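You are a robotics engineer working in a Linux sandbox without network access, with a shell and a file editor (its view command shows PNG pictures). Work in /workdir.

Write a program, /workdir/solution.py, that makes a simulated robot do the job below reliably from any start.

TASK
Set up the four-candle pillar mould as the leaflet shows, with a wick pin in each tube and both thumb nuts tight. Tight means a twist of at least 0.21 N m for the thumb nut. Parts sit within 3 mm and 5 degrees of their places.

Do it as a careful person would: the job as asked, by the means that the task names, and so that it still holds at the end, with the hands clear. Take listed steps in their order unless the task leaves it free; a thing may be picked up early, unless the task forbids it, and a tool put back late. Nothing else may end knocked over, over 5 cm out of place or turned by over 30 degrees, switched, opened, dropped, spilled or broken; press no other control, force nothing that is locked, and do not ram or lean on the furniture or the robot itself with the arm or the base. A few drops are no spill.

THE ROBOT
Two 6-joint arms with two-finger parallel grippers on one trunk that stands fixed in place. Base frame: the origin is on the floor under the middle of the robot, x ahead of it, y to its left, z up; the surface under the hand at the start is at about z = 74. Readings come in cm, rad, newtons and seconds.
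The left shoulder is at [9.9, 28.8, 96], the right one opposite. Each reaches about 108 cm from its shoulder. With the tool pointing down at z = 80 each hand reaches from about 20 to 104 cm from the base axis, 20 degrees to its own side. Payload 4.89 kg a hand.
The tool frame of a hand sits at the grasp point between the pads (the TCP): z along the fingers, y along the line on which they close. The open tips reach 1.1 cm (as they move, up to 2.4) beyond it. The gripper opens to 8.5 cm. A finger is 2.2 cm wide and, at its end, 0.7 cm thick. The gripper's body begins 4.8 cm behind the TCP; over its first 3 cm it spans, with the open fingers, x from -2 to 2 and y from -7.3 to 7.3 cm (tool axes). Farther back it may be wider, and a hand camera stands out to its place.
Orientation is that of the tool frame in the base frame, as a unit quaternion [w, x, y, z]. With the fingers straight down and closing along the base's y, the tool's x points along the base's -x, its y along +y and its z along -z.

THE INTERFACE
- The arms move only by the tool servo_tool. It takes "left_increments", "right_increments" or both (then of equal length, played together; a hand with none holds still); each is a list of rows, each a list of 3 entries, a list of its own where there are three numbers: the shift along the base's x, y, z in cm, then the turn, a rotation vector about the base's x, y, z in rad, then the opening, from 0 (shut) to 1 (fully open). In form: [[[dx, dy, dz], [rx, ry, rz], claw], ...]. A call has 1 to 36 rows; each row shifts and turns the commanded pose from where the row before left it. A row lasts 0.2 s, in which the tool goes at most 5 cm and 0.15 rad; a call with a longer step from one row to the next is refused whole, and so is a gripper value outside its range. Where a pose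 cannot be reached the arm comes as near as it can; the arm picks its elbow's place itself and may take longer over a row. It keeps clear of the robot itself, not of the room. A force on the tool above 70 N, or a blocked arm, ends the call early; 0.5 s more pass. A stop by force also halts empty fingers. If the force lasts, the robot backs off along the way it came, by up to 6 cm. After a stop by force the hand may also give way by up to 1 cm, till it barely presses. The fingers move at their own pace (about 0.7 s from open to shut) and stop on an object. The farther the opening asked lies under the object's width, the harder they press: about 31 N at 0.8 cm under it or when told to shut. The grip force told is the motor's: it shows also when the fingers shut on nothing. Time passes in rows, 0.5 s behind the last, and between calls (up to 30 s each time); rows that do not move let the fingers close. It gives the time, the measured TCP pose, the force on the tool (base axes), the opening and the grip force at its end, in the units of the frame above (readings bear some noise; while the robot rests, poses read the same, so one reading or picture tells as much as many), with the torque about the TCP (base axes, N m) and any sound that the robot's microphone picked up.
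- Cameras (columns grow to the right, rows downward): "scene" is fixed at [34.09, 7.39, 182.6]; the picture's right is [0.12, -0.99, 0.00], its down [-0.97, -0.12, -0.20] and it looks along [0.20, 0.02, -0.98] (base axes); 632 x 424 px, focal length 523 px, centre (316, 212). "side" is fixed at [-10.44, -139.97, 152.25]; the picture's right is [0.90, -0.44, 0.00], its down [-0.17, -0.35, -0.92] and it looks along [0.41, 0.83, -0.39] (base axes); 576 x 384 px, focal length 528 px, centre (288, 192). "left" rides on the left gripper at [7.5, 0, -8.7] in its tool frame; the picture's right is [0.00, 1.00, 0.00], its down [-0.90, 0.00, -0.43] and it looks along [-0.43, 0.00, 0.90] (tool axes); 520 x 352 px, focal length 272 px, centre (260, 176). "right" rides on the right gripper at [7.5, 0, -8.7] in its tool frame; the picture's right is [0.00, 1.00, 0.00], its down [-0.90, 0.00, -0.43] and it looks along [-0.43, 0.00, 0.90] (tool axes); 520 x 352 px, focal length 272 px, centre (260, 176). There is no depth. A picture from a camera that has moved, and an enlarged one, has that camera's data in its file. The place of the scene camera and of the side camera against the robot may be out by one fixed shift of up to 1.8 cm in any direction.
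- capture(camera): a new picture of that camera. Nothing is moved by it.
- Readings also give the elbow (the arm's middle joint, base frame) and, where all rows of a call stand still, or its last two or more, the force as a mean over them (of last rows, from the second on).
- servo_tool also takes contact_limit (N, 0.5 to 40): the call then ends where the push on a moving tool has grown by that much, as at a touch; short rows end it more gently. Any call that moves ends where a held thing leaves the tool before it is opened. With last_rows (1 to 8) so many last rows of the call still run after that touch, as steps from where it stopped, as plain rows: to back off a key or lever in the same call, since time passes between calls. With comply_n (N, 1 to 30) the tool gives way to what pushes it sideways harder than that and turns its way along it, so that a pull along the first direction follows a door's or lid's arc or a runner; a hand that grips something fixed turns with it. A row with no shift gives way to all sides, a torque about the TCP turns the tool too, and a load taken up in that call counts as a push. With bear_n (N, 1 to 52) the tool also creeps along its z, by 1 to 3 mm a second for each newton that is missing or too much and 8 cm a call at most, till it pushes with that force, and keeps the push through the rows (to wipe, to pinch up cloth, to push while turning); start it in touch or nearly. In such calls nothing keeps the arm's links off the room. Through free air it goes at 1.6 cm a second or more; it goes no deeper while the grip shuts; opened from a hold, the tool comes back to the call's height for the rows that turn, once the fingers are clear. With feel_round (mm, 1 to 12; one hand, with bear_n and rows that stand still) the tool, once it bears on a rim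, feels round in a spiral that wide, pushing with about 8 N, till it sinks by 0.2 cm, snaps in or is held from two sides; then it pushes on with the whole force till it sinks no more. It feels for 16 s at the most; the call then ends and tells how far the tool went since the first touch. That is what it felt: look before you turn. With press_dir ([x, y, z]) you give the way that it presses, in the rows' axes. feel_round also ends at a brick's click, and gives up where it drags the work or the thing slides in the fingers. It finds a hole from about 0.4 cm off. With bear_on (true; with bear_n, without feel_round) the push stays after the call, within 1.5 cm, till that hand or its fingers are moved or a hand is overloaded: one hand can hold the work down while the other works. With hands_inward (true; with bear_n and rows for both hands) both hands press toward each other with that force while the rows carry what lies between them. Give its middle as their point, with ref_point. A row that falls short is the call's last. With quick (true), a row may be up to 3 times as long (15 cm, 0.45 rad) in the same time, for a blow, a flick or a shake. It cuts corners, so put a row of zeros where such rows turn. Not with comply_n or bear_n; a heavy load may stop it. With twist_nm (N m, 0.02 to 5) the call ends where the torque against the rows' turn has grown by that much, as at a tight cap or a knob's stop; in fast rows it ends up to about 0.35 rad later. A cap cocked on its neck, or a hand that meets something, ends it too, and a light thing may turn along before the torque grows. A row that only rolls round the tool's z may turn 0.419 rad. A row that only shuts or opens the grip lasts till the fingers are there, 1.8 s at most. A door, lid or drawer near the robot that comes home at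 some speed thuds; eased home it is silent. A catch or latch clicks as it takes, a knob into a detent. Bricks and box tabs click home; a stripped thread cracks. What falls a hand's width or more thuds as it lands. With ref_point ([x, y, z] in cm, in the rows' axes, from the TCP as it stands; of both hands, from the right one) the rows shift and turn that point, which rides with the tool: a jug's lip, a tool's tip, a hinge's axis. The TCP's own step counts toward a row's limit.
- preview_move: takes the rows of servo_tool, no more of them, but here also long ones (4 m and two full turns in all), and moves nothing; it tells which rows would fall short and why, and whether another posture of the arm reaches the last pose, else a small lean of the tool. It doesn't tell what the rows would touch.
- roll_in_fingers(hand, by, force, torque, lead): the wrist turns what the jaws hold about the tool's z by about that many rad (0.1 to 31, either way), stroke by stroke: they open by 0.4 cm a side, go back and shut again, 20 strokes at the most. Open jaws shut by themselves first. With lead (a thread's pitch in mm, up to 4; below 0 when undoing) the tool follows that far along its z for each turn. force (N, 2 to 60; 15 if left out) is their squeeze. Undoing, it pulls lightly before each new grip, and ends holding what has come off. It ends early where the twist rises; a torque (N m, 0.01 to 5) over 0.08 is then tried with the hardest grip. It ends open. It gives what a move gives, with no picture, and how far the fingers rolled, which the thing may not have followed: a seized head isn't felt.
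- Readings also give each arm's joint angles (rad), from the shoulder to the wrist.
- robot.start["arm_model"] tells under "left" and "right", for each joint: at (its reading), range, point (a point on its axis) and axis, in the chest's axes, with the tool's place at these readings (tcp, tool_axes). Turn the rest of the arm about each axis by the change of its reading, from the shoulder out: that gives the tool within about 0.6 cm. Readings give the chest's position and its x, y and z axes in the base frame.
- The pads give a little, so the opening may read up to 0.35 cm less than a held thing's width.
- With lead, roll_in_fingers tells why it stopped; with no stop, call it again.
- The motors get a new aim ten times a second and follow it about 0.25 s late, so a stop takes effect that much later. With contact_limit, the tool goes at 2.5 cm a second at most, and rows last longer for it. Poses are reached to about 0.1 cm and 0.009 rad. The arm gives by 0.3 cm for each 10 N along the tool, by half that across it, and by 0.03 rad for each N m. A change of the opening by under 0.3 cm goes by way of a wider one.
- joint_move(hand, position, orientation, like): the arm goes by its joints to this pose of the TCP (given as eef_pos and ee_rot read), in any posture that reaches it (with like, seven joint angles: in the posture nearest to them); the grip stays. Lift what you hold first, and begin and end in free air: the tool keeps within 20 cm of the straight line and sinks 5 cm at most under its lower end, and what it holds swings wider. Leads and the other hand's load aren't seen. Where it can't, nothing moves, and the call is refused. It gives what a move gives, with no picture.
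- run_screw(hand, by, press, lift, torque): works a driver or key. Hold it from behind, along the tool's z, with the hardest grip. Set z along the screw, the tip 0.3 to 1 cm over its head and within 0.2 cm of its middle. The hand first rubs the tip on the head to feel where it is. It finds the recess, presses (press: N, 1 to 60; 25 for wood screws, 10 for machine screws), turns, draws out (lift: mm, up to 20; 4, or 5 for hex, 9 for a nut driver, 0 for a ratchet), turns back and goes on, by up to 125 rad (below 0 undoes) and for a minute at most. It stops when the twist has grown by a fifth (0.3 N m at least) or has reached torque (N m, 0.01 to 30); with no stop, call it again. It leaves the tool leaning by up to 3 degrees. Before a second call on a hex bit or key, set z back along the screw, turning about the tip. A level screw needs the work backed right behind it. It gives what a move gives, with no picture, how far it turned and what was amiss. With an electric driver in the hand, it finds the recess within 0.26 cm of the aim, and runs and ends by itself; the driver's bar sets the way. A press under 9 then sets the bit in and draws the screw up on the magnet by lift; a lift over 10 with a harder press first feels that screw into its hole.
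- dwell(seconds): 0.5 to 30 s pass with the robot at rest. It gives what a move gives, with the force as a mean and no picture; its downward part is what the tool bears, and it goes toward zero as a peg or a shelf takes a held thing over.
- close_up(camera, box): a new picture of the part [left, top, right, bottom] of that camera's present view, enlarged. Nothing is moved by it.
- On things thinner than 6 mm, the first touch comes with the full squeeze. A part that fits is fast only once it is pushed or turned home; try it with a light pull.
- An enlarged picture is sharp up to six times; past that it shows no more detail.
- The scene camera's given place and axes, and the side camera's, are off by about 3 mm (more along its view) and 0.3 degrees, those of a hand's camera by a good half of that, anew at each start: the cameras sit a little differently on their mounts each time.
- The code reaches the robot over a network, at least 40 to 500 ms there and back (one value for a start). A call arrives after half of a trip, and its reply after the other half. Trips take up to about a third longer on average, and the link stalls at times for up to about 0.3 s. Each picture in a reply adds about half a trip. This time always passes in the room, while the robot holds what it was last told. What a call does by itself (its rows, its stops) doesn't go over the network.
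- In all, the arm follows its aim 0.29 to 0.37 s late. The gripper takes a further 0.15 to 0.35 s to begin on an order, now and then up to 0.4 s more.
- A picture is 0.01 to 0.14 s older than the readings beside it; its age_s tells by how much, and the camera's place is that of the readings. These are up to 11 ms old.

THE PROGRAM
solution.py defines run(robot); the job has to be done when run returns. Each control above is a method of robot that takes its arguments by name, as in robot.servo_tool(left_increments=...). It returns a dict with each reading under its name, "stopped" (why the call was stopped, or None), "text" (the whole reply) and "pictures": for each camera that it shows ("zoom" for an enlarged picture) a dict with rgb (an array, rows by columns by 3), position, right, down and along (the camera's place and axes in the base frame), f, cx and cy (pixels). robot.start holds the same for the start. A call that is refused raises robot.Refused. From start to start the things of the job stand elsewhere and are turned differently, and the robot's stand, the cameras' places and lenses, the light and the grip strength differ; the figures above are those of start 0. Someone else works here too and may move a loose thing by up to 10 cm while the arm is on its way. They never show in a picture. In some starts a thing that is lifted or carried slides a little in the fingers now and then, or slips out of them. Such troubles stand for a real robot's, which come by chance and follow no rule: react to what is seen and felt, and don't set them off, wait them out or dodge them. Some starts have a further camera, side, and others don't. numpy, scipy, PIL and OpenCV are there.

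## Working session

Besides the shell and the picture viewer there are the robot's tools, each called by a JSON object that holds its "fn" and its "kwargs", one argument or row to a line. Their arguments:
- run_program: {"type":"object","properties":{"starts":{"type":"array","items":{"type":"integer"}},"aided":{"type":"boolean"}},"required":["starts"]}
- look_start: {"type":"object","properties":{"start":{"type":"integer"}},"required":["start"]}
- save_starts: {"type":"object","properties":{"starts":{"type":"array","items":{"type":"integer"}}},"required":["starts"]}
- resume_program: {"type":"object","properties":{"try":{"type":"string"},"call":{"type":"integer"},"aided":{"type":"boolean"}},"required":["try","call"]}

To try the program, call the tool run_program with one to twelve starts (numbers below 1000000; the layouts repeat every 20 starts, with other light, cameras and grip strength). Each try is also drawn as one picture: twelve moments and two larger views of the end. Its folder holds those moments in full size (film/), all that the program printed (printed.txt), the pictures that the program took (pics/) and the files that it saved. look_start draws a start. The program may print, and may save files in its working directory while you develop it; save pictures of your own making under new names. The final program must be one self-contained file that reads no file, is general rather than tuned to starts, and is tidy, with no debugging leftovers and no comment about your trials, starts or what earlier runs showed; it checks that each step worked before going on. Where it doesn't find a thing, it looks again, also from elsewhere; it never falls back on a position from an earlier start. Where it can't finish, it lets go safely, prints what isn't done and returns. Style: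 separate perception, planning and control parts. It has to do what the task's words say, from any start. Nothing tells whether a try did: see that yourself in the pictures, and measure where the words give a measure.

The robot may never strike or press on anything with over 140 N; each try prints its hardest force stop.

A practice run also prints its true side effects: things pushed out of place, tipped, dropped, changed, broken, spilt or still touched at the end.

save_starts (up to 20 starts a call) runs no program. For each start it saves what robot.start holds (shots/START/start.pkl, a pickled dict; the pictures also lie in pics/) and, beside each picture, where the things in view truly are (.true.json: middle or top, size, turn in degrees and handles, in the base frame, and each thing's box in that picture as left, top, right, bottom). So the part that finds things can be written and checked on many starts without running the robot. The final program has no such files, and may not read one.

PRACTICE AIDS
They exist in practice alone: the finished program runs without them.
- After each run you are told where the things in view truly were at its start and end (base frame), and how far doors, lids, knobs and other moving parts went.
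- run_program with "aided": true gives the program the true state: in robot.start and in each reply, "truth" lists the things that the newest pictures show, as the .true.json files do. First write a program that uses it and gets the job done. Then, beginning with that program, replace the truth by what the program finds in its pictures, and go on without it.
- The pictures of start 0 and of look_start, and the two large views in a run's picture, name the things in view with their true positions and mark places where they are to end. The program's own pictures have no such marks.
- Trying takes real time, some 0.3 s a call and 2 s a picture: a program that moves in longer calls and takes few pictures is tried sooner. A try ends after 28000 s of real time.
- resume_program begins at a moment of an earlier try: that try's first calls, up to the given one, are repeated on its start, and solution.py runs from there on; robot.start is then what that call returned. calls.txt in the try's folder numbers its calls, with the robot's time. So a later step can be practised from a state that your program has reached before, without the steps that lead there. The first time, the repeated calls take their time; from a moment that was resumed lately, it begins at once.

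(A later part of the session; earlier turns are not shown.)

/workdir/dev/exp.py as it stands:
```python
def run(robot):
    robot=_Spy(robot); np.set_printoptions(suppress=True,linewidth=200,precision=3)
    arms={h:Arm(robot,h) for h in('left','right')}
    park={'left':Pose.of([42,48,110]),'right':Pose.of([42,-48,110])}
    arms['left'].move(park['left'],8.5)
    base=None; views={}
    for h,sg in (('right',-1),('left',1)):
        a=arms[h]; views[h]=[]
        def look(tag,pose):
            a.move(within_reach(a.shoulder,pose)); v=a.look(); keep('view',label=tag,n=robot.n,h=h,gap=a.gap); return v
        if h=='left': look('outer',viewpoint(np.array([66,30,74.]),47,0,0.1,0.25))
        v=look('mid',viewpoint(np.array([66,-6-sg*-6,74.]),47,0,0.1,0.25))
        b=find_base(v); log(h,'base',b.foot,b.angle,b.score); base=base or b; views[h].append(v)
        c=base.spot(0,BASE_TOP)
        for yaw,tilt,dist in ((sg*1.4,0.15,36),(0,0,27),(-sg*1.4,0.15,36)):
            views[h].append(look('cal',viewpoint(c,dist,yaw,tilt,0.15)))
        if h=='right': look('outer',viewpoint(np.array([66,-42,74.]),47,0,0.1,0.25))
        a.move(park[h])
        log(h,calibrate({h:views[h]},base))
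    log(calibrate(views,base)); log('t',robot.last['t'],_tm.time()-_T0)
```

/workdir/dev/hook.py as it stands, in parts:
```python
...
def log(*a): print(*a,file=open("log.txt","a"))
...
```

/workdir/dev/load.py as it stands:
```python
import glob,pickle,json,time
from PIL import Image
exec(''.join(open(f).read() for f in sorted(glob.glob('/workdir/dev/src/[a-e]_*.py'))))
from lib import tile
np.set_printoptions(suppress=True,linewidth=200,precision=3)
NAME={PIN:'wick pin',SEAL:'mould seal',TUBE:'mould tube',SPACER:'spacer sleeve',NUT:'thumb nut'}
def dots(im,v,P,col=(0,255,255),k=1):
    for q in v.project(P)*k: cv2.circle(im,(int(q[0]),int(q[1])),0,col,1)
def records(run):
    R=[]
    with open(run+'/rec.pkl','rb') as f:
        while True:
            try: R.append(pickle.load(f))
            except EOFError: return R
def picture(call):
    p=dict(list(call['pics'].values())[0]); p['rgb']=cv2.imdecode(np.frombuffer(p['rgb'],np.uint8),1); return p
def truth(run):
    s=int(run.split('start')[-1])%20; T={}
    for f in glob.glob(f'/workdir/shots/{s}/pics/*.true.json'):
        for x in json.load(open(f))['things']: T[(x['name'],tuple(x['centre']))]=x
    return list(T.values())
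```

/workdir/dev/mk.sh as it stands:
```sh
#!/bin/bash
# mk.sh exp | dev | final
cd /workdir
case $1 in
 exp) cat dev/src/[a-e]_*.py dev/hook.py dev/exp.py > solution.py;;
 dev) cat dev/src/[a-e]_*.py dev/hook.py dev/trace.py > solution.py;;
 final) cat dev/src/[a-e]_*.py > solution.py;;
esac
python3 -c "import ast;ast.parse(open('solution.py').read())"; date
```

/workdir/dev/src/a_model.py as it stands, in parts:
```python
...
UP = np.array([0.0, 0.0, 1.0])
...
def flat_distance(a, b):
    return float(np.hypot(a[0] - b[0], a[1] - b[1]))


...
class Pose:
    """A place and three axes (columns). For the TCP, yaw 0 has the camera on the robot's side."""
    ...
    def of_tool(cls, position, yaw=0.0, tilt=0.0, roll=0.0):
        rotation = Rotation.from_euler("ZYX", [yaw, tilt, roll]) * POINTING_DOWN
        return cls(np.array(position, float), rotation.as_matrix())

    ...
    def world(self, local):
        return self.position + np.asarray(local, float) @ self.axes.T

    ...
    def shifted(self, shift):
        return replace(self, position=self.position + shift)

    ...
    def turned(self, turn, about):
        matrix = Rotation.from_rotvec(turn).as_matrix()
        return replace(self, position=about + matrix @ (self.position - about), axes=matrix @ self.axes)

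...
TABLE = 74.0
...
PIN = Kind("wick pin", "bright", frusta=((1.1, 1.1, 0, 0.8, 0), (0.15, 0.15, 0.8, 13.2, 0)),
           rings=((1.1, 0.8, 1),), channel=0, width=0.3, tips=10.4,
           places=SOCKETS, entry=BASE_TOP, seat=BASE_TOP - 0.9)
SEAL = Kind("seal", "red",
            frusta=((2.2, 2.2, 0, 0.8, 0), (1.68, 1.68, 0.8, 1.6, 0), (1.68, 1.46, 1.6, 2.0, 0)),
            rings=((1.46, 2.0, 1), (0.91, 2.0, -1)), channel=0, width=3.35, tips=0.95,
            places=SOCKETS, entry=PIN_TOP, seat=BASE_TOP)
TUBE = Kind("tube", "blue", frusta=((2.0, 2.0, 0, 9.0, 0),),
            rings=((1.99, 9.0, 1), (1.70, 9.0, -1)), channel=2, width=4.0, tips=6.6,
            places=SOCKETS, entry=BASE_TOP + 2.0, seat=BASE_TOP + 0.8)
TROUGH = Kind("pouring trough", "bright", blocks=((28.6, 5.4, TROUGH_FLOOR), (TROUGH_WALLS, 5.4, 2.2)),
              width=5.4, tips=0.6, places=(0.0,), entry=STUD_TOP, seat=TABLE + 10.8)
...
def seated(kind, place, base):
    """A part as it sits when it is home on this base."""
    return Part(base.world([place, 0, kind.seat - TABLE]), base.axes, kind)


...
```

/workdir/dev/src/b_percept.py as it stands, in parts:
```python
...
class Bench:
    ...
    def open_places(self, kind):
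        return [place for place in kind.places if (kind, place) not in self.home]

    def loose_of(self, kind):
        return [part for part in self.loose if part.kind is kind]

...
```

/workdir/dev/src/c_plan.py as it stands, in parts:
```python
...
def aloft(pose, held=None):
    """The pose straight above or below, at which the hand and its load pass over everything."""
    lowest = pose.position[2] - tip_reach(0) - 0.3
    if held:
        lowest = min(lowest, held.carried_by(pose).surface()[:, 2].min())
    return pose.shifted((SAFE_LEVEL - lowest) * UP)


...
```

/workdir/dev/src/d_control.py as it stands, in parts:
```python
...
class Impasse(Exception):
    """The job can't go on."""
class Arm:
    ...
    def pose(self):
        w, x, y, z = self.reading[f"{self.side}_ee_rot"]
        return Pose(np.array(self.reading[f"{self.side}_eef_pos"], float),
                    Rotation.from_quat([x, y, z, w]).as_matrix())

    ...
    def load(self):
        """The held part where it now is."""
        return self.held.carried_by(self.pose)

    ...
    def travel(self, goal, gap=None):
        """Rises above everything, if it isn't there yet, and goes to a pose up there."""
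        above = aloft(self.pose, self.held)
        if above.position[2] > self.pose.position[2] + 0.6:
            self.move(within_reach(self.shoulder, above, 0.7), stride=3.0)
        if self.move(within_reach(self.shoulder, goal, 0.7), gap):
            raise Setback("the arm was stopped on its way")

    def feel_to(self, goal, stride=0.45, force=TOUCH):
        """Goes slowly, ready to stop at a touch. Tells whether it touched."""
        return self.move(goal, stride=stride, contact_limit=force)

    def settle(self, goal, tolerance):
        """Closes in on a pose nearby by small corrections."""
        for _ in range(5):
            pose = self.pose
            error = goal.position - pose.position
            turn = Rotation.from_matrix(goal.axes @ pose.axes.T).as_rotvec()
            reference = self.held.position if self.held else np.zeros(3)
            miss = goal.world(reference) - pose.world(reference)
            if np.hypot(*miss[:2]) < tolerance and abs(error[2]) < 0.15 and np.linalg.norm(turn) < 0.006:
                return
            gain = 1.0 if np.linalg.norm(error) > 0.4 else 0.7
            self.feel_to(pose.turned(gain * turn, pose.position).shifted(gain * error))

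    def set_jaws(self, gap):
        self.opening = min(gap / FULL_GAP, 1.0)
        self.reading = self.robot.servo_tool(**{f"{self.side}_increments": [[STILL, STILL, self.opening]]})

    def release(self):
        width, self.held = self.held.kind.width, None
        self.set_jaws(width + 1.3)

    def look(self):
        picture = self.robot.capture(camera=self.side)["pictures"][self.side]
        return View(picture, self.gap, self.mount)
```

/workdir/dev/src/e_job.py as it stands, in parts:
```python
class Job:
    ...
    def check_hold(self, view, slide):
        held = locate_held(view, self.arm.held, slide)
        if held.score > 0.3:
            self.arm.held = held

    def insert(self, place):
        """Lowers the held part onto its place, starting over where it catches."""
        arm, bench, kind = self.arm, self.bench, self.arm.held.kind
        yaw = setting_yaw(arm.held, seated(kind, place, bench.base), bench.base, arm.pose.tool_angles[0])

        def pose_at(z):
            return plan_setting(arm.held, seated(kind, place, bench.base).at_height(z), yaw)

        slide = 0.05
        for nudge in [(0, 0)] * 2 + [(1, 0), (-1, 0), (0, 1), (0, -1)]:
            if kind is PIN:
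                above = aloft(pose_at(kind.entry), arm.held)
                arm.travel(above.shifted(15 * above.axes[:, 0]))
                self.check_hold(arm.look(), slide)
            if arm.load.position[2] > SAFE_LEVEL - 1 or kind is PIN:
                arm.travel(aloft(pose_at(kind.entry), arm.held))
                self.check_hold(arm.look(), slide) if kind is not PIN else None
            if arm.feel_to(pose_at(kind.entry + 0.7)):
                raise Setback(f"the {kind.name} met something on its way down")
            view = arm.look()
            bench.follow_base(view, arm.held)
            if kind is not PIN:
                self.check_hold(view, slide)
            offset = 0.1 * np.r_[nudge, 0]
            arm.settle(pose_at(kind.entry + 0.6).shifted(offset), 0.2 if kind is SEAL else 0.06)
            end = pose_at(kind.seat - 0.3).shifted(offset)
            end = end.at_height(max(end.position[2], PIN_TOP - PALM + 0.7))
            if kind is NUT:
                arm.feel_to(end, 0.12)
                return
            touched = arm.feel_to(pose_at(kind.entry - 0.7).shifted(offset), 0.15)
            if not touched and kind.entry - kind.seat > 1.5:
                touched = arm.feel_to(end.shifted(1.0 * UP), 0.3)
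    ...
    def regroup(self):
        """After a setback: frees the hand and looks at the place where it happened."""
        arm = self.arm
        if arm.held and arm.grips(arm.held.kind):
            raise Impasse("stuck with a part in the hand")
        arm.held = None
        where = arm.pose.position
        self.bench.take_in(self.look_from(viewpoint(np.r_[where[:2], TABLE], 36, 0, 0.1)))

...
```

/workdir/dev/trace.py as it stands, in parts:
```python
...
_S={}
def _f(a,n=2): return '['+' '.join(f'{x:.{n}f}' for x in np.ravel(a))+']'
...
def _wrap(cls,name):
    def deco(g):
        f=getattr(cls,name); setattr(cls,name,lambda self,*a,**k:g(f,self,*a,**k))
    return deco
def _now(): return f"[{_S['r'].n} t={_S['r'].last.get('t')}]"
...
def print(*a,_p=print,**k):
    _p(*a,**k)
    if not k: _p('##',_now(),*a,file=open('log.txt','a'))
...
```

{"fn": "run_program", "kwargs": {
  "starts": [0,2,5,8],
  "aided": true
}}

```text
start 0: the program ran to its end; ended at 328 s after 147 calls; force stops 0; side effects: gang seal is still touched; picture: runs/013_start0/film.png
truly, at the start (base frame, cm): wick pin middle [46.1, 34.1, 80.6], turned -97.0 degrees; mould seal middle [67.7, 25.4, 75.0], turned -130.0 degrees; mould tube middle [50.9, 3.9, 78.5], turned -105.0 degrees; wick pin middle [53.8, 29.8, 80.6], turned -86.0 degrees; mould seal middle [64.0, 44.8, 75.0], turned -116.0 degrees; mould tube middle [51.1, -7.4, 78.5], turned -176.0 degrees; wick pin middle [58.3, 32.7, 80.6], turned -76.0 degrees; mould seal middle [50.5, 14.8, 75.0], turned 167.0 degrees; mould tube middle [53.9, -36.8, 78.5], turned -24.0 degrees; wick pin middle [54.2, 23.5, 80.6], turned -106.0 degrees; mould seal middle [79.4, 34.1, 75.0], turned -16.0 degrees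; mould tube middle [50.0, -24.1, 78.5], turned -130.0 degrees; pouring trough middle [74.9, -5.8, 75.1], turned -102.0 degrees; spacer sleeve middle [61.0, -30.3, 75.0], turned 26.0 degrees; spacer sleeve middle [63.1, -41.6, 75.0], turned 20.0 degrees; thumb nut middle [50.4, -16.3, 74.8], turned 101.0 degrees
truly, at the end (base frame, cm): wick pin middle [63.0, -4.3, 81.3], turned -137.0 degrees; mould seal middle [67.7, 25.4, 75.0], turned -130.0 degrees; mould tube middle [50.9, 3.9, 78.5], turned -105.0 degrees; wick pin middle [63.0, 11.9, 81.3], turned -46.0 degrees; mould seal middle [63.4, 19.3, 83.5], turned -70.0 degrees; mould tube middle [51.1, -7.4, 78.5], turned -176.0 degrees; wick pin middle [63.0, 6.5, 81.3], turned -57.0 degrees; mould seal middle [63.0, -4.2, 76.6], turned -98.0 degrees; mould tube middle [53.9, -36.8, 78.5], turned -24.0 degrees; wick pin middle [63.0, 1.1, 81.3], turned -121.0 degrees; mould seal middle [79.4, 34.1, 75.0], turned -16.0 degrees; mould tube middle [50.0, -24.1, 78.5], turned -130.0 degrees; pouring trough middle [74.9, -5.8, 75.1], turned -102.0 degrees; spacer sleeve middle [61.0, -30.3, 75.0], turned 26.0 degrees; spacer sleeve middle [63.1, -41.6, 75.0], turned 20.0 degrees; thumb nut middle [50.4, -16.3, 74.8], turned 101.0 degrees
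Trying again: the seal met something on its way down.
Not done: stuck with a part in the hand.

start 2: the program ran to its end; ended at 156 s after 68 calls; force stops 0; side effects: gang pin is still touched; picture: runs/013_start2/film.png
truly, at the start (base frame, cm): wick pin middle [64.8, 15.9, 80.6], turned -60.0 degrees; mould seal middle [55.4, 30.5, 75.0], turned 130.0 degrees; mould tube middle [78.2, -42.7, 78.5], turned -104.0 degrees; wick pin middle [57.6, 20.3, 80.6], turned -53.0 degrees; mould seal middle [65.2, 31.9, 75.0], turned 117.0 degrees; mould tube middle [56.7, -15.1, 78.5], turned -158.0 degrees; wick pin middle [57.0, 13.8, 80.6], turned -98.0 degrees; mould seal middle [89.0, 21.2, 75.0], turned -133.0 degrees; mould tube middle [72.9, -31.6, 78.5], turned -28.0 degrees; wick pin middle [59.1, 5.8, 80.6], turned -81.0 degrees; mould seal middle [69.2, 10.0, 75.0], turned 162.0 degrees; mould tube middle [52.7, -40.3, 78.5], turned -61.0 degrees; pouring trough middle [81.9, -19.8, 75.1], turned 89.0 degrees; spacer sleeve middle [70.4, -43.0, 75.0], turned -59.0 degrees; spacer sleeve middle [63.0, -34.8, 75.0], turned 82.0 degrees; thumb nut middle [53.7, -1.5, 74.8], turned -77.0 degrees
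truly, at the end (base frame, cm): wick pin middle [68.0, -19.0, 94.5], turned -100.0 degrees; mould seal middle [55.4, 30.5, 75.0], turned 130.0 degrees; mould tube middle [78.2, -42.7, 78.5], turned -104.0 degrees; wick pin middle [57.6, 20.3, 80.6], turned -53.0 degrees; mould seal middle [65.2, 31.9, 75.0], turned 117.0 degrees; mould tube middle [56.7, -15.1, 78.5], turned -158.0 degrees; wick pin middle [68.0, -19.1, 81.3], turned -142.0 degrees; mould seal middle [89.0, 21.2, 75.0], turned -133.0 degrees; mould tube middle [72.9, -31.6, 78.5], turned -28.0 degrees; wick pin middle [68.0, -8.3, 81.3], turned -58.0 degrees; mould seal middle [69.2, 10.0, 75.0], turned 162.0 degrees; mould tube middle [52.7, -40.3, 78.5], turned -61.0 degrees; pouring trough middle [81.9, -19.8, 75.1], turned 89.0 degrees; spacer sleeve middle [70.4, -43.0, 75.0], turned -59.0 degrees; spacer sleeve middle [63.0, -34.8, 75.0], turned 82.0 degrees; thumb nut middle [53.7, -1.5, 74.8], turned -77.0 degrees
Trying again: the wick pin slipped out of the fingers.
Trying again: the wick pin met something on its way down.
Not done: stuck with a part in the hand.

start 5: the program ran to its end; ended at 495 s after 223 calls; force stops 0; side effects: gang tube is still touched; gang pin is still touched; picture: runs/013_start5/film.png
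truly, at the start (base frame, cm): wick pin middle [69.3, 37.1, 80.6], turned -88.0 degrees; mould seal middle [53.2, 9.9, 75.0], turned 23.0 degrees; mould tube middle [61.6, -7.4, 78.5], turned 59.0 degrees; wick pin middle [68.9, 27.8, 80.6], turned -62.0 degrees; mould seal middle [64.0, 9.8, 75.0], turned 166.0 degrees; mould tube middle [61.2, -0.2, 78.5], turned 147.0 degrees; wick pin middle [70.6, 32.6, 80.6], turned -102.0 degrees; mould seal middle [89.8, 31.8, 75.0], turned -71.0 degrees; mould tube middle [66.5, -20.3, 78.5], turned 115.0 degrees; wick pin middle [57.2, 18.1, 80.6], turned -98.0 degrees; mould seal middle [90.7, 22.3, 75.0], turned -93.0 degrees; mould tube middle [71.9, -37.1, 78.5], turned -13.0 degrees; pouring trough middle [86.6, 3.2, 75.1], turned 93.0 degrees; spacer sleeve middle [60.7, -30.0, 75.0], turned 169.0 degrees; spacer sleeve middle [75.8, -21.9, 75.0], turned -166.0 degrees; thumb nut middle [63.7, -14.3, 74.8], turned -177.0 degrees
truly, at the end (base frame, cm): wick pin middle [73.0, 6.7, 81.3], turned -75.0 degrees; mould seal middle [73.0, 6.8, 76.6], turned -64.0 degrees; mould tube middle [61.6, -7.4, 78.5], turned 59.0 degrees; wick pin middle [73.0, 1.3, 81.3], turned -76.0 degrees; mould seal middle [73.0, 1.3, 76.6], turned -101.0 degrees; mould tube middle [69.8, -2.9, 81.8], turned -123.0 degrees; wick pin middle [73.0, 12.1, 81.3], turned -74.0 degrees; mould seal middle [73.1, -4.2, 76.6], turned 16.0 degrees; mould tube middle [66.5, -20.3, 78.5], turned 115.0 degrees; wick pin middle [73.4, -4.3, 81.3], turned -145.0 degrees; mould seal middle [73.0, 12.1, 76.6], turned 176.0 degrees; mould tube middle [71.9, -37.1, 78.5], turned -13.0 degrees; pouring trough middle [86.6, 3.2, 75.1], turned 93.0 degrees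; spacer sleeve middle [60.7, -30.0, 75.0], turned 169.0 degrees; spacer sleeve middle [75.8, -21.9, 75.0], turned -166.0 degrees; thumb nut middle [63.7, -14.3, 74.8], turned -177.0 degrees
Trying again: the wick pin slipped out of the fingers.
Trying again: the tube met something on its way down.
Not done: stuck with a part in the hand.

start 8: the program ran to its end; ended at 240 s after 118 calls; force stops 0; side effects: none; picture: runs/013_start8/film.png
truly, at the start (base frame, cm): wick pin middle [60.3, 22.9, 80.6], turned -127.0 degrees; mould seal middle [75.1, 14.3, 75.0], turned -84.0 degrees; mould tube middle [80.8, -54.1, 78.5], turned -41.0 degrees; wick pin middle [68.4, 1.9, 80.6], turned -83.0 degrees; mould seal middle [56.6, -14.0, 75.0], turned 14.0 degrees; mould tube middle [55.5, -34.6, 78.5], turned 66.0 degrees; wick pin middle [64.7, 9.0, 80.6], turned -97.0 degrees; mould seal middle [87.4, -3.6, 75.0], turned 141.0 degrees; mould tube middle [71.7, -40.9, 78.5], turned -146.0 degrees; wick pin middle [56.1, -4.2, 80.6], turned -110.0 degrees; mould seal middle [75.0, 23.6, 75.0], turned -71.0 degrees; mould tube middle [84.9, -47.4, 78.5], turned -171.0 degrees; pouring trough middle [86.7, -22.7, 75.1], turned 69.0 degrees; spacer sleeve middle [64.3, -49.0, 75.0], turned 48.0 degrees; spacer sleeve middle [79.0, -60.6, 75.0], turned -23.0 degrees; thumb nut middle [64.5, -22.1, 74.8], turned -26.0 degrees
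truly, at the end (base frame, cm): wick pin middle [73.0, -13.3, 81.3], turned -103.0 degrees; mould seal middle [75.1, 14.3, 75.0], turned -84.0 degrees; mould tube middle [80.8, -54.1, 78.5], turned -41.0 degrees; wick pin middle [73.0, -18.8, 81.3], turned -81.0 degrees; mould seal middle [56.6, -14.0, 75.0], turned 14.0 degrees; mould tube middle [55.5, -34.6, 78.5], turned 66.0 degrees; wick pin middle [73.0, -24.1, 81.3], turned -147.0 degrees; mould seal middle [87.4, -3.6, 75.0], turned 141.0 degrees; mould tube middle [71.7, -40.9, 78.5], turned -146.0 degrees; wick pin middle [63.5, -1.2, 74.6], turned -64.0 degrees; mould seal middle [75.0, 23.6, 75.0], turned -71.0 degrees; mould tube middle [84.9, -47.4, 78.5], turned -171.0 degrees; pouring trough middle [86.7, -22.7, 75.1], turned 69.0 degrees; spacer sleeve middle [64.3, -49.0, 75.0], turned 48.0 degrees; spacer sleeve middle [79.0, -60.6, 75.0], turned -23.0 degrees; thumb nut middle [64.5, -22.1, 74.8], turned -26.0 degrees
Trying again: the wick pin slipped out of the fingers.
Not done: no wick pin is to be found.
```

```bash
cd /workdir; for r in runs/013_start{0,2}; do echo == $r; cut -c1-230 $r/log.txt; done
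```

```text
== runs/013_start0
[22 t=None] survey [63.11 4.02 74.00] [4, 4, 4, 1, 2, 2] ['[-0.031 0.127 0.093 0.001 0.000 -0.000]', '[-0.117 0.063 -0.013 0.002 0.003 0.002]']
[22 t=None] PICK wick pin left [46.2 34.2 74.0] 0.98
     got gap 0.31 N 25.6 held [0.00 0.00 12.82] yaw -0
     hold [32 t=None] mid [0.07 0.03 6.20] axis [-0.009 -0.003] 0.96  true mid [0.22 -0.03 6.22] tilt 0
     base [36 t=None] True [0.02 -0.05] -0.0012 0.99
     touch [41 t=87.5] tcp [63.07 -4.10 87.49] goal z 87.20 foot [-8.11 -0.03 74.69] F [0.2, -0.5, -0.3] (0.15,)
     IN [41 t=87.5] -8.1 foot [-8.11 -0.03 74.69]
[45 t=None] PICK wick pin left [54.4 23.5 74.0] 1.00
     got gap 0.3 N 26.1 held [0.03 0.00 12.82] yaw 0
     hold [55 t=None] mid [0.07 -0.01 6.21] axis [-0.008 -0.009] 0.96  true mid [0.22 -0.01 6.18] tilt 0
     touch [63 t=132.9] tcp [63.08 1.41 87.48] goal z 87.21 foot [-2.73 0.06 74.67] F [0.1, -0.5, 0.0] (0.15,)
     IN [63 t=132.9] -2.7 foot [-2.73 0.06 74.67]
[67 t=None] PICK wick pin left [58.5 32.7 74.0] 1.00
     got gap 0.3 N 26.2 held [0.02 0.00 12.82] yaw 0
     hold [79 t=None] mid [0.09 0.03 6.19] axis [-0.013 -0.000] 0.90  true mid [0.20 0.09 6.20] tilt 0
     touch [90 t=185.2] tcp [63.07 6.65 87.51] goal z 87.19 foot [2.68 0.03 74.72] F [-0.1, -0.3, 0.2] (0.15,)
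     IN [90 t=185.2] 2.7 foot [2.68 0.03 74.72]
[94 t=None] PICK wick pin left [53.9 29.9 74.0] 0.91
     got gap 0.33 N 25.7 held [0.09 0.00 12.92] yaw -0
     hold [103 t=None] mid [0.12 0.03 6.29] axis [-0.010 0.000] 0.81  true mid [0.32 0.03 6.34] tilt 0
     touch [112 t=229.7] tcp [63.05 12.07 87.58] goal z 87.29 foot [8.12 -0.01 74.69] F [0.1, 0.6, 1.2] (0.15,)
     IN [112 t=229.7] 8.1 foot [8.12 -0.01 74.69]
     base [116 t=None] True [0.04 -0.04] -0.0017 1.00
[116 t=None] PICK seal left [50.6 14.8 74.0] 0.93
     got gap 3.25 N 31.2 held [-0.01 0.00 3.40] yaw 0
     hold [126 t=None] mid [-0.07 0.02 2.59] axis [-0.002 -0.002] 0.68  true mid [0.17 0.14 2.36] tilt 0
     IN [130 t=281.7] -8.1 foot [-8.07 0.04 80.23]
[134 t=None] PICK seal left [64.2 44.9 74.0] 0.94
     got gap 3.3 N 31.0 held [0.01 0.00 3.27] yaw 0
     touch [147 t=327.8] tcp [63.49 19.41 85.80] goal z 91.87 foot [15.39 -0.39 82.53] F [-0.2, -0.4, -1.0] ()
## [147 t=327.8] Trying again: the seal met something on its way down.
## [147 t=327.8] Not done: stuck with a part in the hand.
END [147 t=327.8] real 497
== runs/013_start2
[22 t=None] survey [67.96 -10.94 74.00] [4, 4, 4, 1, 2, 2] ['[-0.028 -0.024 -0.069 0.001 -0.003 -0.000]', '[0.046 -0.021 0.002 -0.002 -0.001 -0.001]']
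[22 t=None] PICK wick pin left [59.0 5.9 74.0] 1.00
     got gap 0.33 N 32.4 held [0.09 0.00 12.71] yaw 0
     hold [32 t=None] mid [0.11 0.02 6.11] axis [0.002 -0.002] 0.94  true mid [0.11 0.04 6.11] tilt 0
     touch [39 t=89.1] tcp [68.19 -8.14 87.39] goal z 87.10 foot [2.73 -0.11 74.68] F [-0.4, 0.4, 0.7] (0.15,)
     IN [39 t=89.1] 2.7 foot [2.73 -0.11 74.68]
[44 t=99.9] PICK wick pin right [56.9 13.9 74.0] 0.98
     got gap 0.3 N 32.5 held [-0.00 0.00 12.77] yaw 0
     hold [53 t=None] mid [-0.00 0.01 6.15] axis [-0.000 -0.005] 0.94  true mid [-0.05 -0.05 6.21] tilt 0
   [55 t=128.4] servo_tool stopped in row 26 (right hand): the held thing left the tool; the comm []
## [55 t=128.4] Trying again: the wick pin slipped out of the fingers.
[57 t=None] PICK wick pin right [64.8 16.0 74.0] 1.00
     got gap 0.28 N 32.7 held [-0.00 0.00 12.94] yaw 0
     hold [66 t=None] mid [0.01 0.00 6.31] axis [-0.006 -0.004] 0.94  true mid [0.04 0.02 6.34] tilt 0
     touch [68 t=156.3] tcp [67.97 -18.95 100.81] goal z 89.21 foot [-8.07 -0.10 87.90] F [-0.6, 0.3, 1.0] ()
## [68 t=156.3] Trying again: the wick pin met something on its way down.
## [68 t=156.3] Not done: stuck with a part in the hand.
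END [68 t=156.3] real 208
```

```bash
cd /workdir; for r in runs/013_start{5,8}; do echo == $r; cut -c1-200 $r/log.txt | grep -v "got gap"; done; cd dev; python3 - <<'E'
from load import *
R=records('../runs/013_start0'); C={r['n']:r for r in R if r['tag']=='call'}
for n in range(142,148):
    c=C[n]; r=c['reply']; print(n,c['name'],r.get('t'),r.get('left_eef_pos'),r.get('left_ee_rot'),r.get('left_joint angles'),r['stopped'],len(c['args'].get('left_increments',[])))
E
```

```text
== runs/013_start5
[22 t=None] survey [72.96 3.98 74.00] [4, 4, 4, 1, 2, 2] ['[-0.078 -0.034 0.015 0.004 0.002 -0.002]', '[-0.168 -0.211 -0.199 0.001 0.000 0.001]']
[23 t=49.3] PICK wick pin right [57.2 18.1 74.0] 1.00
     hold [34 t=None] mid [-0.01 0.02 6.19] axis [0.001 -0.002] 0.92  true mid [-0.04 0.04 6.20] tilt 0
     touch [43 t=89.5] tcp [73.13 -4.10 87.48] goal z 87.19 foot [-8.16 -0.08 74.69] F [0.1, -0.1, 0.1] (0.15,)
     IN [43 t=89.5] -8.1 foot [-8.16 -0.08 74.69]
[48 t=100.1] PICK wick pin left [68.9 27.8 74.0] 1.00
     hold [59 t=None] mid [-0.04 0.03 6.21] axis [0.000 0.001] 0.96  true mid [-0.11 -0.02 6.25] tilt 0
     base [63 t=None] True [-0.03 0.05] 0.0008 1.00
     touch [66 t=137.1] tcp [72.90 1.18 87.53] goal z 87.21 foot [-2.69 -0.04 74.72] F [0.6, -0.5, 1.7] (0.15,)
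     IN [66 t=137.1] -2.7 foot [-2.69 -0.04 74.72]
[70 t=None] PICK wick pin left [69.3 37.2 74.0] 0.98
     hold [80 t=None] mid [-0.03 0.02 6.17] axis [0.004 -0.002] 0.83  true mid [-0.10 -0.01 6.15] tilt 0
     touch [91 t=184.4] tcp [72.98 6.77 87.49] goal z 87.17 foot [2.66 0.04 74.72] F [-0.3, 0.1, 0.5] (0.15,)
     IN [91 t=184.4] 2.7 foot [2.66 0.04 74.72]
[95 t=None] PICK wick pin left [70.6 32.6 74.0] 0.95
   [103 t=205.3] servo_tool stopped in row 10 (left hand): the held thing left the tool; the comma ['heard: thud']
## [104 t=206.5] Trying again: the wick pin slipped out of the fingers.
[106 t=None] PICK wick pin left [70.8 32.8 74.0] 0.94
     hold [116 t=None] mid [-0.01 0.01 6.17] axis [-0.003 -0.004] 0.90  true mid [-0.08 0.01 6.15] tilt 0
     touch [124 t=243.1] tcp [72.85 12.07 87.46] goal z 87.17 foot [8.15 -0.01 74.69] F [0.9, -0.4, 0.9] (0.15,)
     IN [124 t=243.1] 8.1 foot [8.15 -0.01 74.69]
     base [128 t=None] True [0.02 0.05] -0.0004 1.00
[128 t=None] PICK seal left [89.7 31.8 74.0] 0.92
     base [143 t=None] True [0.05 -0.04] 0.0002 0.99
     hold [143 t=None] mid [-0.11 0.03 2.45] axis [-0.002 0.002] 0.72  true mid [0.01 -0.03 2.28] tilt 0
     IN [147 t=306.1] -8.1 foot [-8.00 0.04 80.43]
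[151 t=None] PICK seal left [63.9 9.8 74.0] 0.83
     hold [163 t=None] mid [-0.18 0.03 2.54] axis [0.002 -0.004] 0.69  true mid [-0.03 0.01 2.35] tilt 0
     IN [167 t=356.3] -2.7 foot [-2.66 0.00 80.21]
     base [171 t=None] True [-0.05 0.02] -0.0003 1.00
[171 t=None] PICK seal left [53.1 9.9 74.0] 0.83
     base [182 t=None] True [0.05 0.01] 0.0001 1.00
     hold [182 t=None] mid [-0.16 0.02 2.48] axis [-0.002 -0.006] 0.57  true mid [-0.17 0.03 2.28] tilt 0
     IN [186 t=407.9] 2.7 foot [2.64 0.01 80.31]
     base [190 t=None] True [-0.05 -0.01] -0.0001 1.00
[190 t=None] PICK seal left [90.6 22.3 74.0] 0.91
     base [203 t=None] True [0.04 0.11] 0.0002 0.92
     hold [203 t=None] mid [-0.09 0.02 2.44] axis [-0.004 0.002] 0.47  true mid [-0.13 0.07 2.34] tilt 0
     IN [207 t=461.8] 8.1 foot [8.04 -0.09 80.37]
     base [211 t=None] True [-0.07 -0.09] 0.0007 1.00
[211 t=None] PICK tube left [61.1 -0.1 74.0] 0.92
     touch [223 t=494.8] tcp [69.79 -3.02 86.00] goal z 87.05 foot [-7.02 3.18 77.25] F [-0.2, -0.5, 2.4] ()
## [223 t=494.8] Trying again: the tube met something on its way down.
## [223 t=494.8] Not done: stuck with a part in the hand.
END [223 t=494.8] real 755
== runs/013_start8
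[22 t=None] survey [73.03 -16.05 74.00] [4, 4, 4, 1, 2, 2] ['[-0.065 -0.195 -0.578 0.001 0.001 -0.000]', '[-0.052 0.165 0.054 -0.000 0.002 -0.000]']
[23 t=51.1] PICK wick pin right [56.1 -4.2 74.0] 0.98
   [30 t=66.4] servo_tool None ['heard: thud']
## [30 t=66.4] Trying again: the wick pin slipped out of the fingers.
[32 t=None] PICK wick pin right [64.7 8.9 74.0] 1.00
     hold [42 t=None] mid [-0.01 0.03 6.16] axis [-0.003 0.000] 0.96  true mid [0.12 0.00 6.25] tilt 0
     touch [50 t=106.6] tcp [72.95 -24.08 87.48] goal z 87.16 foot [-8.06 -0.09 74.72] F [-0.4, 0.3, 1.3] (0.15,)
     IN [50 t=106.6] -8.1 foot [-8.06 -0.09 74.72]
[54 t=None] PICK wick pin right [68.5 1.8 74.0] 0.92
     hold [64 t=None] mid [-0.06 0.01 6.24] axis [-0.006 -0.004] 0.92  true mid [-0.01 0.05 6.30] tilt 0
     touch [75 t=156.3] tcp [72.94 -18.74 87.52] goal z 87.24 foot [-2.77 -0.03 74.68] F [0.4, 0.5, -0.2] (0.15,)
     IN [75 t=156.3] -2.7 foot [-2.77 -0.03 74.68]
[79 t=None] PICK wick pin right [60.3 22.9 74.0] 0.92
     hold [89 t=None] mid [0.05 0.05 6.14] axis [-0.011 0.005] 0.98  true mid [0.10 0.11 6.19] tilt 1
     touch [96 t=199.9] tcp [73.00 -13.44 87.45] goal z 87.14 foot [2.81 0.01 74.71] F [1.2, -0.3, 0.5] (0.15,)
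     IN [96 t=199.9] 2.7 foot [2.81 0.01 74.71]
## [118 t=None] Not done: no wick pin is to be found.
END [118 t=None] real 365
142 servo_tool 309.7 [64.14, 44.83, 77.25] [0.002, 0.002, 1.0, 0.002] [-0.279, 0.552, 0.0, 1.922, 2.478, 1.574, -0.283] None 3
143 servo_tool 311.1 [64.16, 44.83, 77.26] [-0.001, -0.002, 1.0, -0.001] [-0.281, 0.553, 0.0, 1.918, 2.468, 1.569, -0.278] None 3
144 servo_tool 313.3 [64.16, 44.83, 77.27] [-0.001, -0.002, 1.0, -0.001] [-0.281, 0.552, 0.0, 1.918, 2.468, 1.569, -0.278] None 1
145 capture None None None None None 0
146 servo_tool 321.6 [63.8, 30.16, 82.16] [0.0, -0.263, 0.965, 0.0] [-0.028, 0.475, 0.0, 1.871, 2.346, 1.571, 0.504] None 36
147 servo_tool 327.8 [63.49, 19.41, 85.8] [0.001, -0.45, 0.893, -0.004] [0.154, 0.468, 0.0, 1.763, 2.234, 1.566, 1.087] stopped in row 28 (left hand): the force on the tool changed by as much as was asked; the commanded pose now lies on the row's line, as far along as the tool got 36
```

```bash
cd /workdir/dev; python3 - <<'E'
s=open('src/e_job.py').read()
a=s.index("        slide = 0.05\n"); b=s.index("            if arm.feel_to(pose_at(kind.entry + 0.7)):")
s=s[:a]+'''        slide = 0.05
        for attempt, nudge in enumerate([(0, 0)] * 2 + [(1, 0), (-1, 0), (0, 1), (0, -1)]):
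            if kind is PIN:
                above = aloft(pose_at(kind.entry), arm.held)
                arm.travel(above.shifted(15 * above.axes[:, 0]))
                self.check_hold(arm.look(), slide)
            if attempt == 0 or kind is PIN:
                arm.travel(aloft(pose_at(kind.entry), arm.held))
                self.check_hold(arm.look(), slide) if kind is TUBE else None
'''+s[b:]
s=s.replace('''            raise Impasse("stuck with a part in the hand")
''','''            arm.travel(aloft(Pose.of_tool(self.bench.base.position + [-14, 0, 0]), arm.held))
            arm.feel_to(arm.pose.shifted((TABLE - 0.3 - arm.load.position[2]) * UP))
            arm.release()
''')
open('src/e_job.py','w').write(s)
s=open('src/d_control.py').read()
a=s.index("            pose = self.pose\n            error"); b=s.index("    def set_jaws")
s=s[:a]+'''            pose = self.pose
            point = self.held.position if self.held else np.zeros(3)
            miss = goal.world(point) - pose.world(point)
            turn = Rotation.from_matrix(goal.axes @ pose.axes.T).as_rotvec()
            if np.linalg.norm(turn) < slant:
                if np.hypot(*miss[:2]) < tolerance and abs(miss[2]) < 0.2:
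                    return
                turn = np.zeros(3)
            gain = 1.0 if np.linalg.norm(miss) > 0.4 else 0.7
            self.feel_to(pose.turned(gain * turn, pose.world(point)).shifted(gain * miss))

'''+s[b:]
s=s.replace("def settle(self, goal, tolerance):","def settle(self, goal, tolerance, slant=0.015):")
open('src/d_control.py','w').write(s)
s=open('src/e_job.py').read()
s=s.replace("0.2 if kind is SEAL else 0.06)","0.2 if kind is SEAL else 0.07,\n                       0.005 if kind is TROUGH else 0.015)")
open('src/e_job.py','w').write(s)
s=open('trace.py').read()
s=s.replace("""def _now(): return f"[{_S['r'].n} t={_S['r'].last.get('t')}]\"""","""def _now():
    _S['t']=_S['r'].last.get('t') or _S.get('t'); return f"[{_S['r'].n} {_S['t']}]\"""")
s+='''
@_wrap(Job,'fit_one')
def _(f,s,kind):
    if not s.bench.loose_of(kind):
        s.bench.home.add((kind,s.bench.open_places(kind)[0])); log('SKIP',kind.name); return
    f(s,kind)
@_wrap(Job,'regroup')
def _(f,s):
    k=s.arm.held and s.arm.held.kind; where=s.arm.held and s.arm.load.position; f(s)
    if k: log('     lost at',_f(where,1),[(x['centre'],x.get('tilt')) for x in _S['r'].last.get('truth',[]) if k.name[-4:] in x['name']])
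    if k: s.bench.home|={(k,p) for p in s.bench.open_places(k) for x in _S['r'].last.get('truth',[]) if k.name[-4:] in x['name'] and flat_distance(seated(k,p,s.bench.base).middle,x['centre'])<0.5}
'''
open('trace.py','w').write(s)
E
./mk.sh dev
```

```text
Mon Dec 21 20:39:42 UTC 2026
```

{"fn": "run_program", "kwargs": {
  "starts": [0,3,4,6],
  "aided": true
}}

```text
start 0: the program ran to its end; ended at 1048 s after 455 calls; force stops 0; side effects: none; picture: runs/014_start0/film.png
truly, at the start (base frame, cm): wick pin middle [46.1, 34.1, 80.6], turned -97.0 degrees; mould seal middle [67.7, 25.4, 75.0], turned -130.0 degrees; mould tube middle [50.9, 3.9, 78.5], turned -105.0 degrees; wick pin middle [53.8, 29.8, 80.6], turned -86.0 degrees; mould seal middle [64.0, 44.8, 75.0], turned -116.0 degrees; mould tube middle [51.1, -7.4, 78.5], turned -176.0 degrees; wick pin middle [58.3, 32.7, 80.6], turned -76.0 degrees; mould seal middle [50.5, 14.8, 75.0], turned 167.0 degrees; mould tube middle [53.9, -36.8, 78.5], turned -24.0 degrees; wick pin middle [54.2, 23.5, 80.6], turned -106.0 degrees; mould seal middle [79.4, 34.1, 75.0], turned -16.0 degrees; mould tube middle [50.0, -24.1, 78.5], turned -130.0 degrees; pouring trough middle [74.9, -5.8, 75.1], turned -102.0 degrees; spacer sleeve middle [61.0, -30.3, 75.0], turned 26.0 degrees; spacer sleeve middle [63.1, -41.6, 75.0], turned 20.0 degrees; thumb nut middle [50.4, -16.3, 74.8], turned 101.0 degrees
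truly, at the end (base frame, cm): wick pin middle [63.1, 12.1, 81.3], turned -74.0 degrees; mould seal middle [63.1, 6.8, 76.6], turned 144.0 degrees; mould tube middle [63.1, 6.8, 81.0], turned 165.0 degrees; wick pin middle [63.1, -4.1, 81.3], turned -121.0 degrees; mould seal middle [63.1, -4.1, 76.6], turned -37.0 degrees; mould tube middle [63.1, 1.2, 81.0], turned -86.0 degrees; wick pin middle [63.1, 6.7, 81.3], turned -59.0 degrees; mould seal middle [63.1, 12.1, 76.6], turned 71.0 degrees; mould tube middle [63.2, 12.1, 81.0], turned -115.0 degrees; wick pin middle [63.1, 1.3, 81.3], turned -121.0 degrees; mould seal middle [63.1, 1.2, 76.6], turned 81.0 degrees; mould tube middle [63.2, -4.1, 81.0], turned -40.0 degrees; pouring trough middle [46.9, 4.0, 75.8], turned 180.0 degrees; spacer sleeve middle [63.0, -8.8, 76.6], turned 126.0 degrees; spacer sleeve middle [63.1, 16.8, 76.6], turned -81.0 degrees; thumb nut middle [72.6, 16.8, 74.8], turned -123.0 degrees
Trying again: the seal slipped out of the fingers.
Trying again: the fingers missed the seal.
Trying again: the pouring trough won't go home.
Trying again: the thumb nut slipped out of the fingers.

start 3: the program ran to its end; ended at 1396 s after 535 calls; force stops 0; side effects: none; picture: runs/014_start3/film.png
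truly, at the start (base frame, cm): wick pin middle [50.5, 28.0, 80.6], turned -108.0 degrees; mould seal middle [73.0, 38.5, 75.0], turned -33.0 degrees; mould tube middle [55.6, -7.1, 78.5], turned -127.0 degrees; wick pin middle [49.7, 22.7, 80.6], turned -114.0 degrees; mould seal middle [64.0, 20.9, 75.0], turned 112.0 degrees; mould tube middle [52.8, -36.4, 78.5], turned -160.0 degrees; wick pin middle [60.0, 14.5, 80.6], turned -102.0 degrees; mould seal middle [84.6, 16.9, 75.0], turned 82.0 degrees; mould tube middle [57.7, -24.2, 78.5], turned 87.0 degrees; wick pin middle [60.1, 3.4, 80.6], turned -105.0 degrees; mould seal middle [53.5, 8.0, 75.0], turned -86.0 degrees; mould tube middle [81.5, -24.6, 78.5], turned -46.0 degrees; pouring trough middle [81.7, -3.9, 75.1], turned -72.0 degrees; spacer sleeve middle [69.2, -32.8, 75.0], turned 175.0 degrees; spacer sleeve middle [51.7, -49.0, 75.0], turned 34.0 degrees; thumb nut middle [50.4, -20.2, 74.8], turned 174.0 degrees
truly, at the end (base frame, cm): wick pin middle [67.9, -8.7, 81.3], turned -121.0 degrees; mould seal middle [68.0, 2.1, 76.6], turned -119.0 degrees; mould tube middle [68.0, -3.2, 81.0], turned 144.0 degrees; wick pin middle [68.0, 2.1, 81.3], turned -75.0 degrees; mould seal middle [67.9, -8.7, 76.6], turned -156.0 degrees; mould tube middle [68.0, -14.1, 81.0], turned -70.0 degrees; wick pin middle [68.0, -3.3, 81.3], turned -98.0 degrees; mould seal middle [68.0, -3.3, 76.6], turned -13.0 degrees; mould tube middle [67.9, -8.7, 81.0], turned 177.0 degrees; wick pin middle [67.9, -14.2, 81.3], turned -148.0 degrees; mould seal middle [68.0, -14.1, 76.6], turned 6.0 degrees; mould tube middle [68.0, 2.1, 81.0], turned -136.0 degrees; pouring trough middle [68.0, -6.1, 87.0], turned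 -90.0 degrees; spacer sleeve middle [68.0, 6.8, 89.0], turned -139.0 degrees; spacer sleeve middle [68.0, -18.8, 86.7], turned 122.0 degrees; thumb nut middle [67.9, -18.8, 88.5], turned 87.0 degrees
Trying again: the seal slipped out of the fingers.
Trying again: the tube won't go home.
Trying again: the pouring trough won't go home.

start 4: the program ran to its end; ended at 1686 s after 587 calls; force stops 0; side effects: gang nut is still touched; picture: runs/014_start4/film.png
truly, at the start (base frame, cm): wick pin middle [65.9, 25.8, 80.6], turned -95.0 degrees; mould seal middle [71.3, 33.5, 75.0], turned -10.0 degrees; mould tube middle [62.4, -31.8, 78.5], turned 17.0 degrees; wick pin middle [54.8, 15.1, 80.6], turned -118.0 degrees; mould seal middle [61.6, 8.2, 75.0], turned -3.0 degrees; mould tube middle [83.6, -40.9, 78.5], turned -154.0 degrees; wick pin middle [62.9, 16.0, 80.6], turned -53.0 degrees; mould seal middle [58.6, 39.1, 75.0], turned -113.0 degrees; mould tube middle [58.5, -53.0, 78.5], turned 111.0 degrees; wick pin middle [68.1, 12.8, 80.6], turned -89.0 degrees; mould seal middle [76.9, 18.6, 75.0], turned 8.0 degrees; mould tube middle [88.2, -25.1, 78.5], turned 67.0 degrees; pouring trough middle [88.0, -3.6, 75.1], turned 92.0 degrees; spacer sleeve middle [62.4, -13.7, 75.0], turned -70.0 degrees; spacer sleeve middle [61.3, -0.7, 75.0], turned 68.0 degrees; thumb nut middle [59.2, -22.2, 74.8], turned 26.0 degrees
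truly, at the end (base frame, cm): wick pin middle [73.0, -8.8, 81.3], turned -108.0 degrees; mould seal middle [73.0, 2.2, 76.6], turned -107.0 degrees; mould tube middle [73.0, -8.7, 81.0], turned 107.0 degrees; wick pin middle [73.0, 2.1, 81.3], turned -78.0 degrees; mould seal middle [73.0, -8.8, 76.6], turned 85.0 degrees; mould tube middle [72.9, -3.2, 81.0], turned 116.0 degrees; wick pin middle [73.0, -14.0, 81.3], turned -100.0 degrees; mould seal middle [72.9, -3.3, 76.6], turned 159.0 degrees; mould tube middle [73.0, -14.0, 81.0], turned -159.0 degrees; wick pin middle [73.0, -3.3, 81.3], turned -75.0 degrees; mould seal middle [73.0, -14.0, 76.6], turned 102.0 degrees; mould tube middle [73.0, 2.1, 81.0], turned -23.0 degrees; pouring trough middle [73.0, -6.1, 87.0], turned 90.0 degrees; spacer sleeve middle [73.0, 6.7, 89.0], turned -160.0 degrees; spacer sleeve middle [73.0, -18.9, 86.6], turned 157.0 degrees; thumb nut middle [73.0, 6.8, 90.9], turned -70.0 degrees
Trying again: the thumb nut met something on its way down.
Trying again: the thumb nut met something on its way down.
Trying again: the thumb nut met something on its way down.
Trying again: the thumb nut met something on its way down.
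Trying again: the thumb nut met something on its way down.
Trying again: the thumb nut met something on its way down.
Trying again: the thumb nut met something on its way down.
Trying again: the thumb nut met something on its way down.
Trying again: the thumb nut met something on its way down.
Trying again: the thumb nut met something on its way down.
Trying again: the thumb nut met something on its way down.
Trying again: the thumb nut met something on its way down.
Trying again: the thumb nut met something on its way down.
Not done: too many steps went wrong.

start 6: the program ran to its end; ended at 1233 s after 426 calls; force stops 0; side effects: none; picture: runs/014_start6/film.png
truly, at the start (base frame, cm): wick pin middle [57.3, 30.1, 80.6], turned -52.0 degrees; mould seal middle [74.0, 20.3, 75.0], turned -19.0 degrees; mould tube middle [59.9, -25.6, 78.5], turned 76.0 degrees; wick pin middle [61.8, 12.6, 80.6], turned -103.0 degrees; mould seal middle [64.7, 25.6, 75.0], turned 17.0 degrees; mould tube middle [57.1, -4.5, 78.5], turned 139.0 degrees; wick pin middle [52.6, 20.8, 80.6], turned -87.0 degrees; mould seal middle [60.3, 38.5, 75.0], turned 31.0 degrees; mould tube middle [68.5, -30.2, 78.5], turned 7.0 degrees; wick pin middle [55.8, 14.3, 80.6], turned -69.0 degrees; mould seal middle [49.6, 7.7, 75.0], turned -65.0 degrees; mould tube middle [62.9, -53.0, 78.5], turned -55.0 degrees; pouring trough middle [81.8, -9.1, 75.1], turned 104.0 degrees; spacer sleeve middle [50.4, -20.6, 75.0], turned 73.0 degrees; spacer sleeve middle [56.0, 8.0, 75.0], turned 56.0 degrees; thumb nut middle [54.9, -13.1, 74.8], turned 76.0 degrees
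truly, at the end (base frame, cm): wick pin middle [67.9, 2.1, 81.3], turned -18.0 degrees; mould seal middle [67.9, -14.0, 76.6], turned 71.0 degrees; mould tube middle [67.9, 2.1, 81.0], turned -14.0 degrees; wick pin middle [67.9, -14.0, 81.3], turned -145.0 degrees; mould seal middle [67.9, -3.3, 76.6], turned -75.0 degrees; mould tube middle [67.9, -8.6, 81.0], turned -131.0 degrees; wick pin middle [67.9, -3.3, 81.3], turned -74.0 degrees; mould seal middle [67.9, -8.7, 76.6], turned 124.0 degrees; mould tube middle [67.9, -3.3, 81.0], turned -82.0 degrees; wick pin middle [67.9, -8.7, 81.3], turned -82.0 degrees; mould seal middle [67.9, 2.1, 76.6], turned -149.0 degrees; mould tube middle [67.9, -14.0, 81.0], turned 35.0 degrees; pouring trough middle [68.0, -6.1, 87.0], turned 90.0 degrees; spacer sleeve middle [68.0, 6.8, 89.0], turned 126.0 degrees; spacer sleeve middle [68.0, -18.9, 86.6], turned 145.0 degrees; thumb nut middle [67.9, -18.8, 88.5], turned -24.0 degrees
Trying again: the fingers missed the seal.
```

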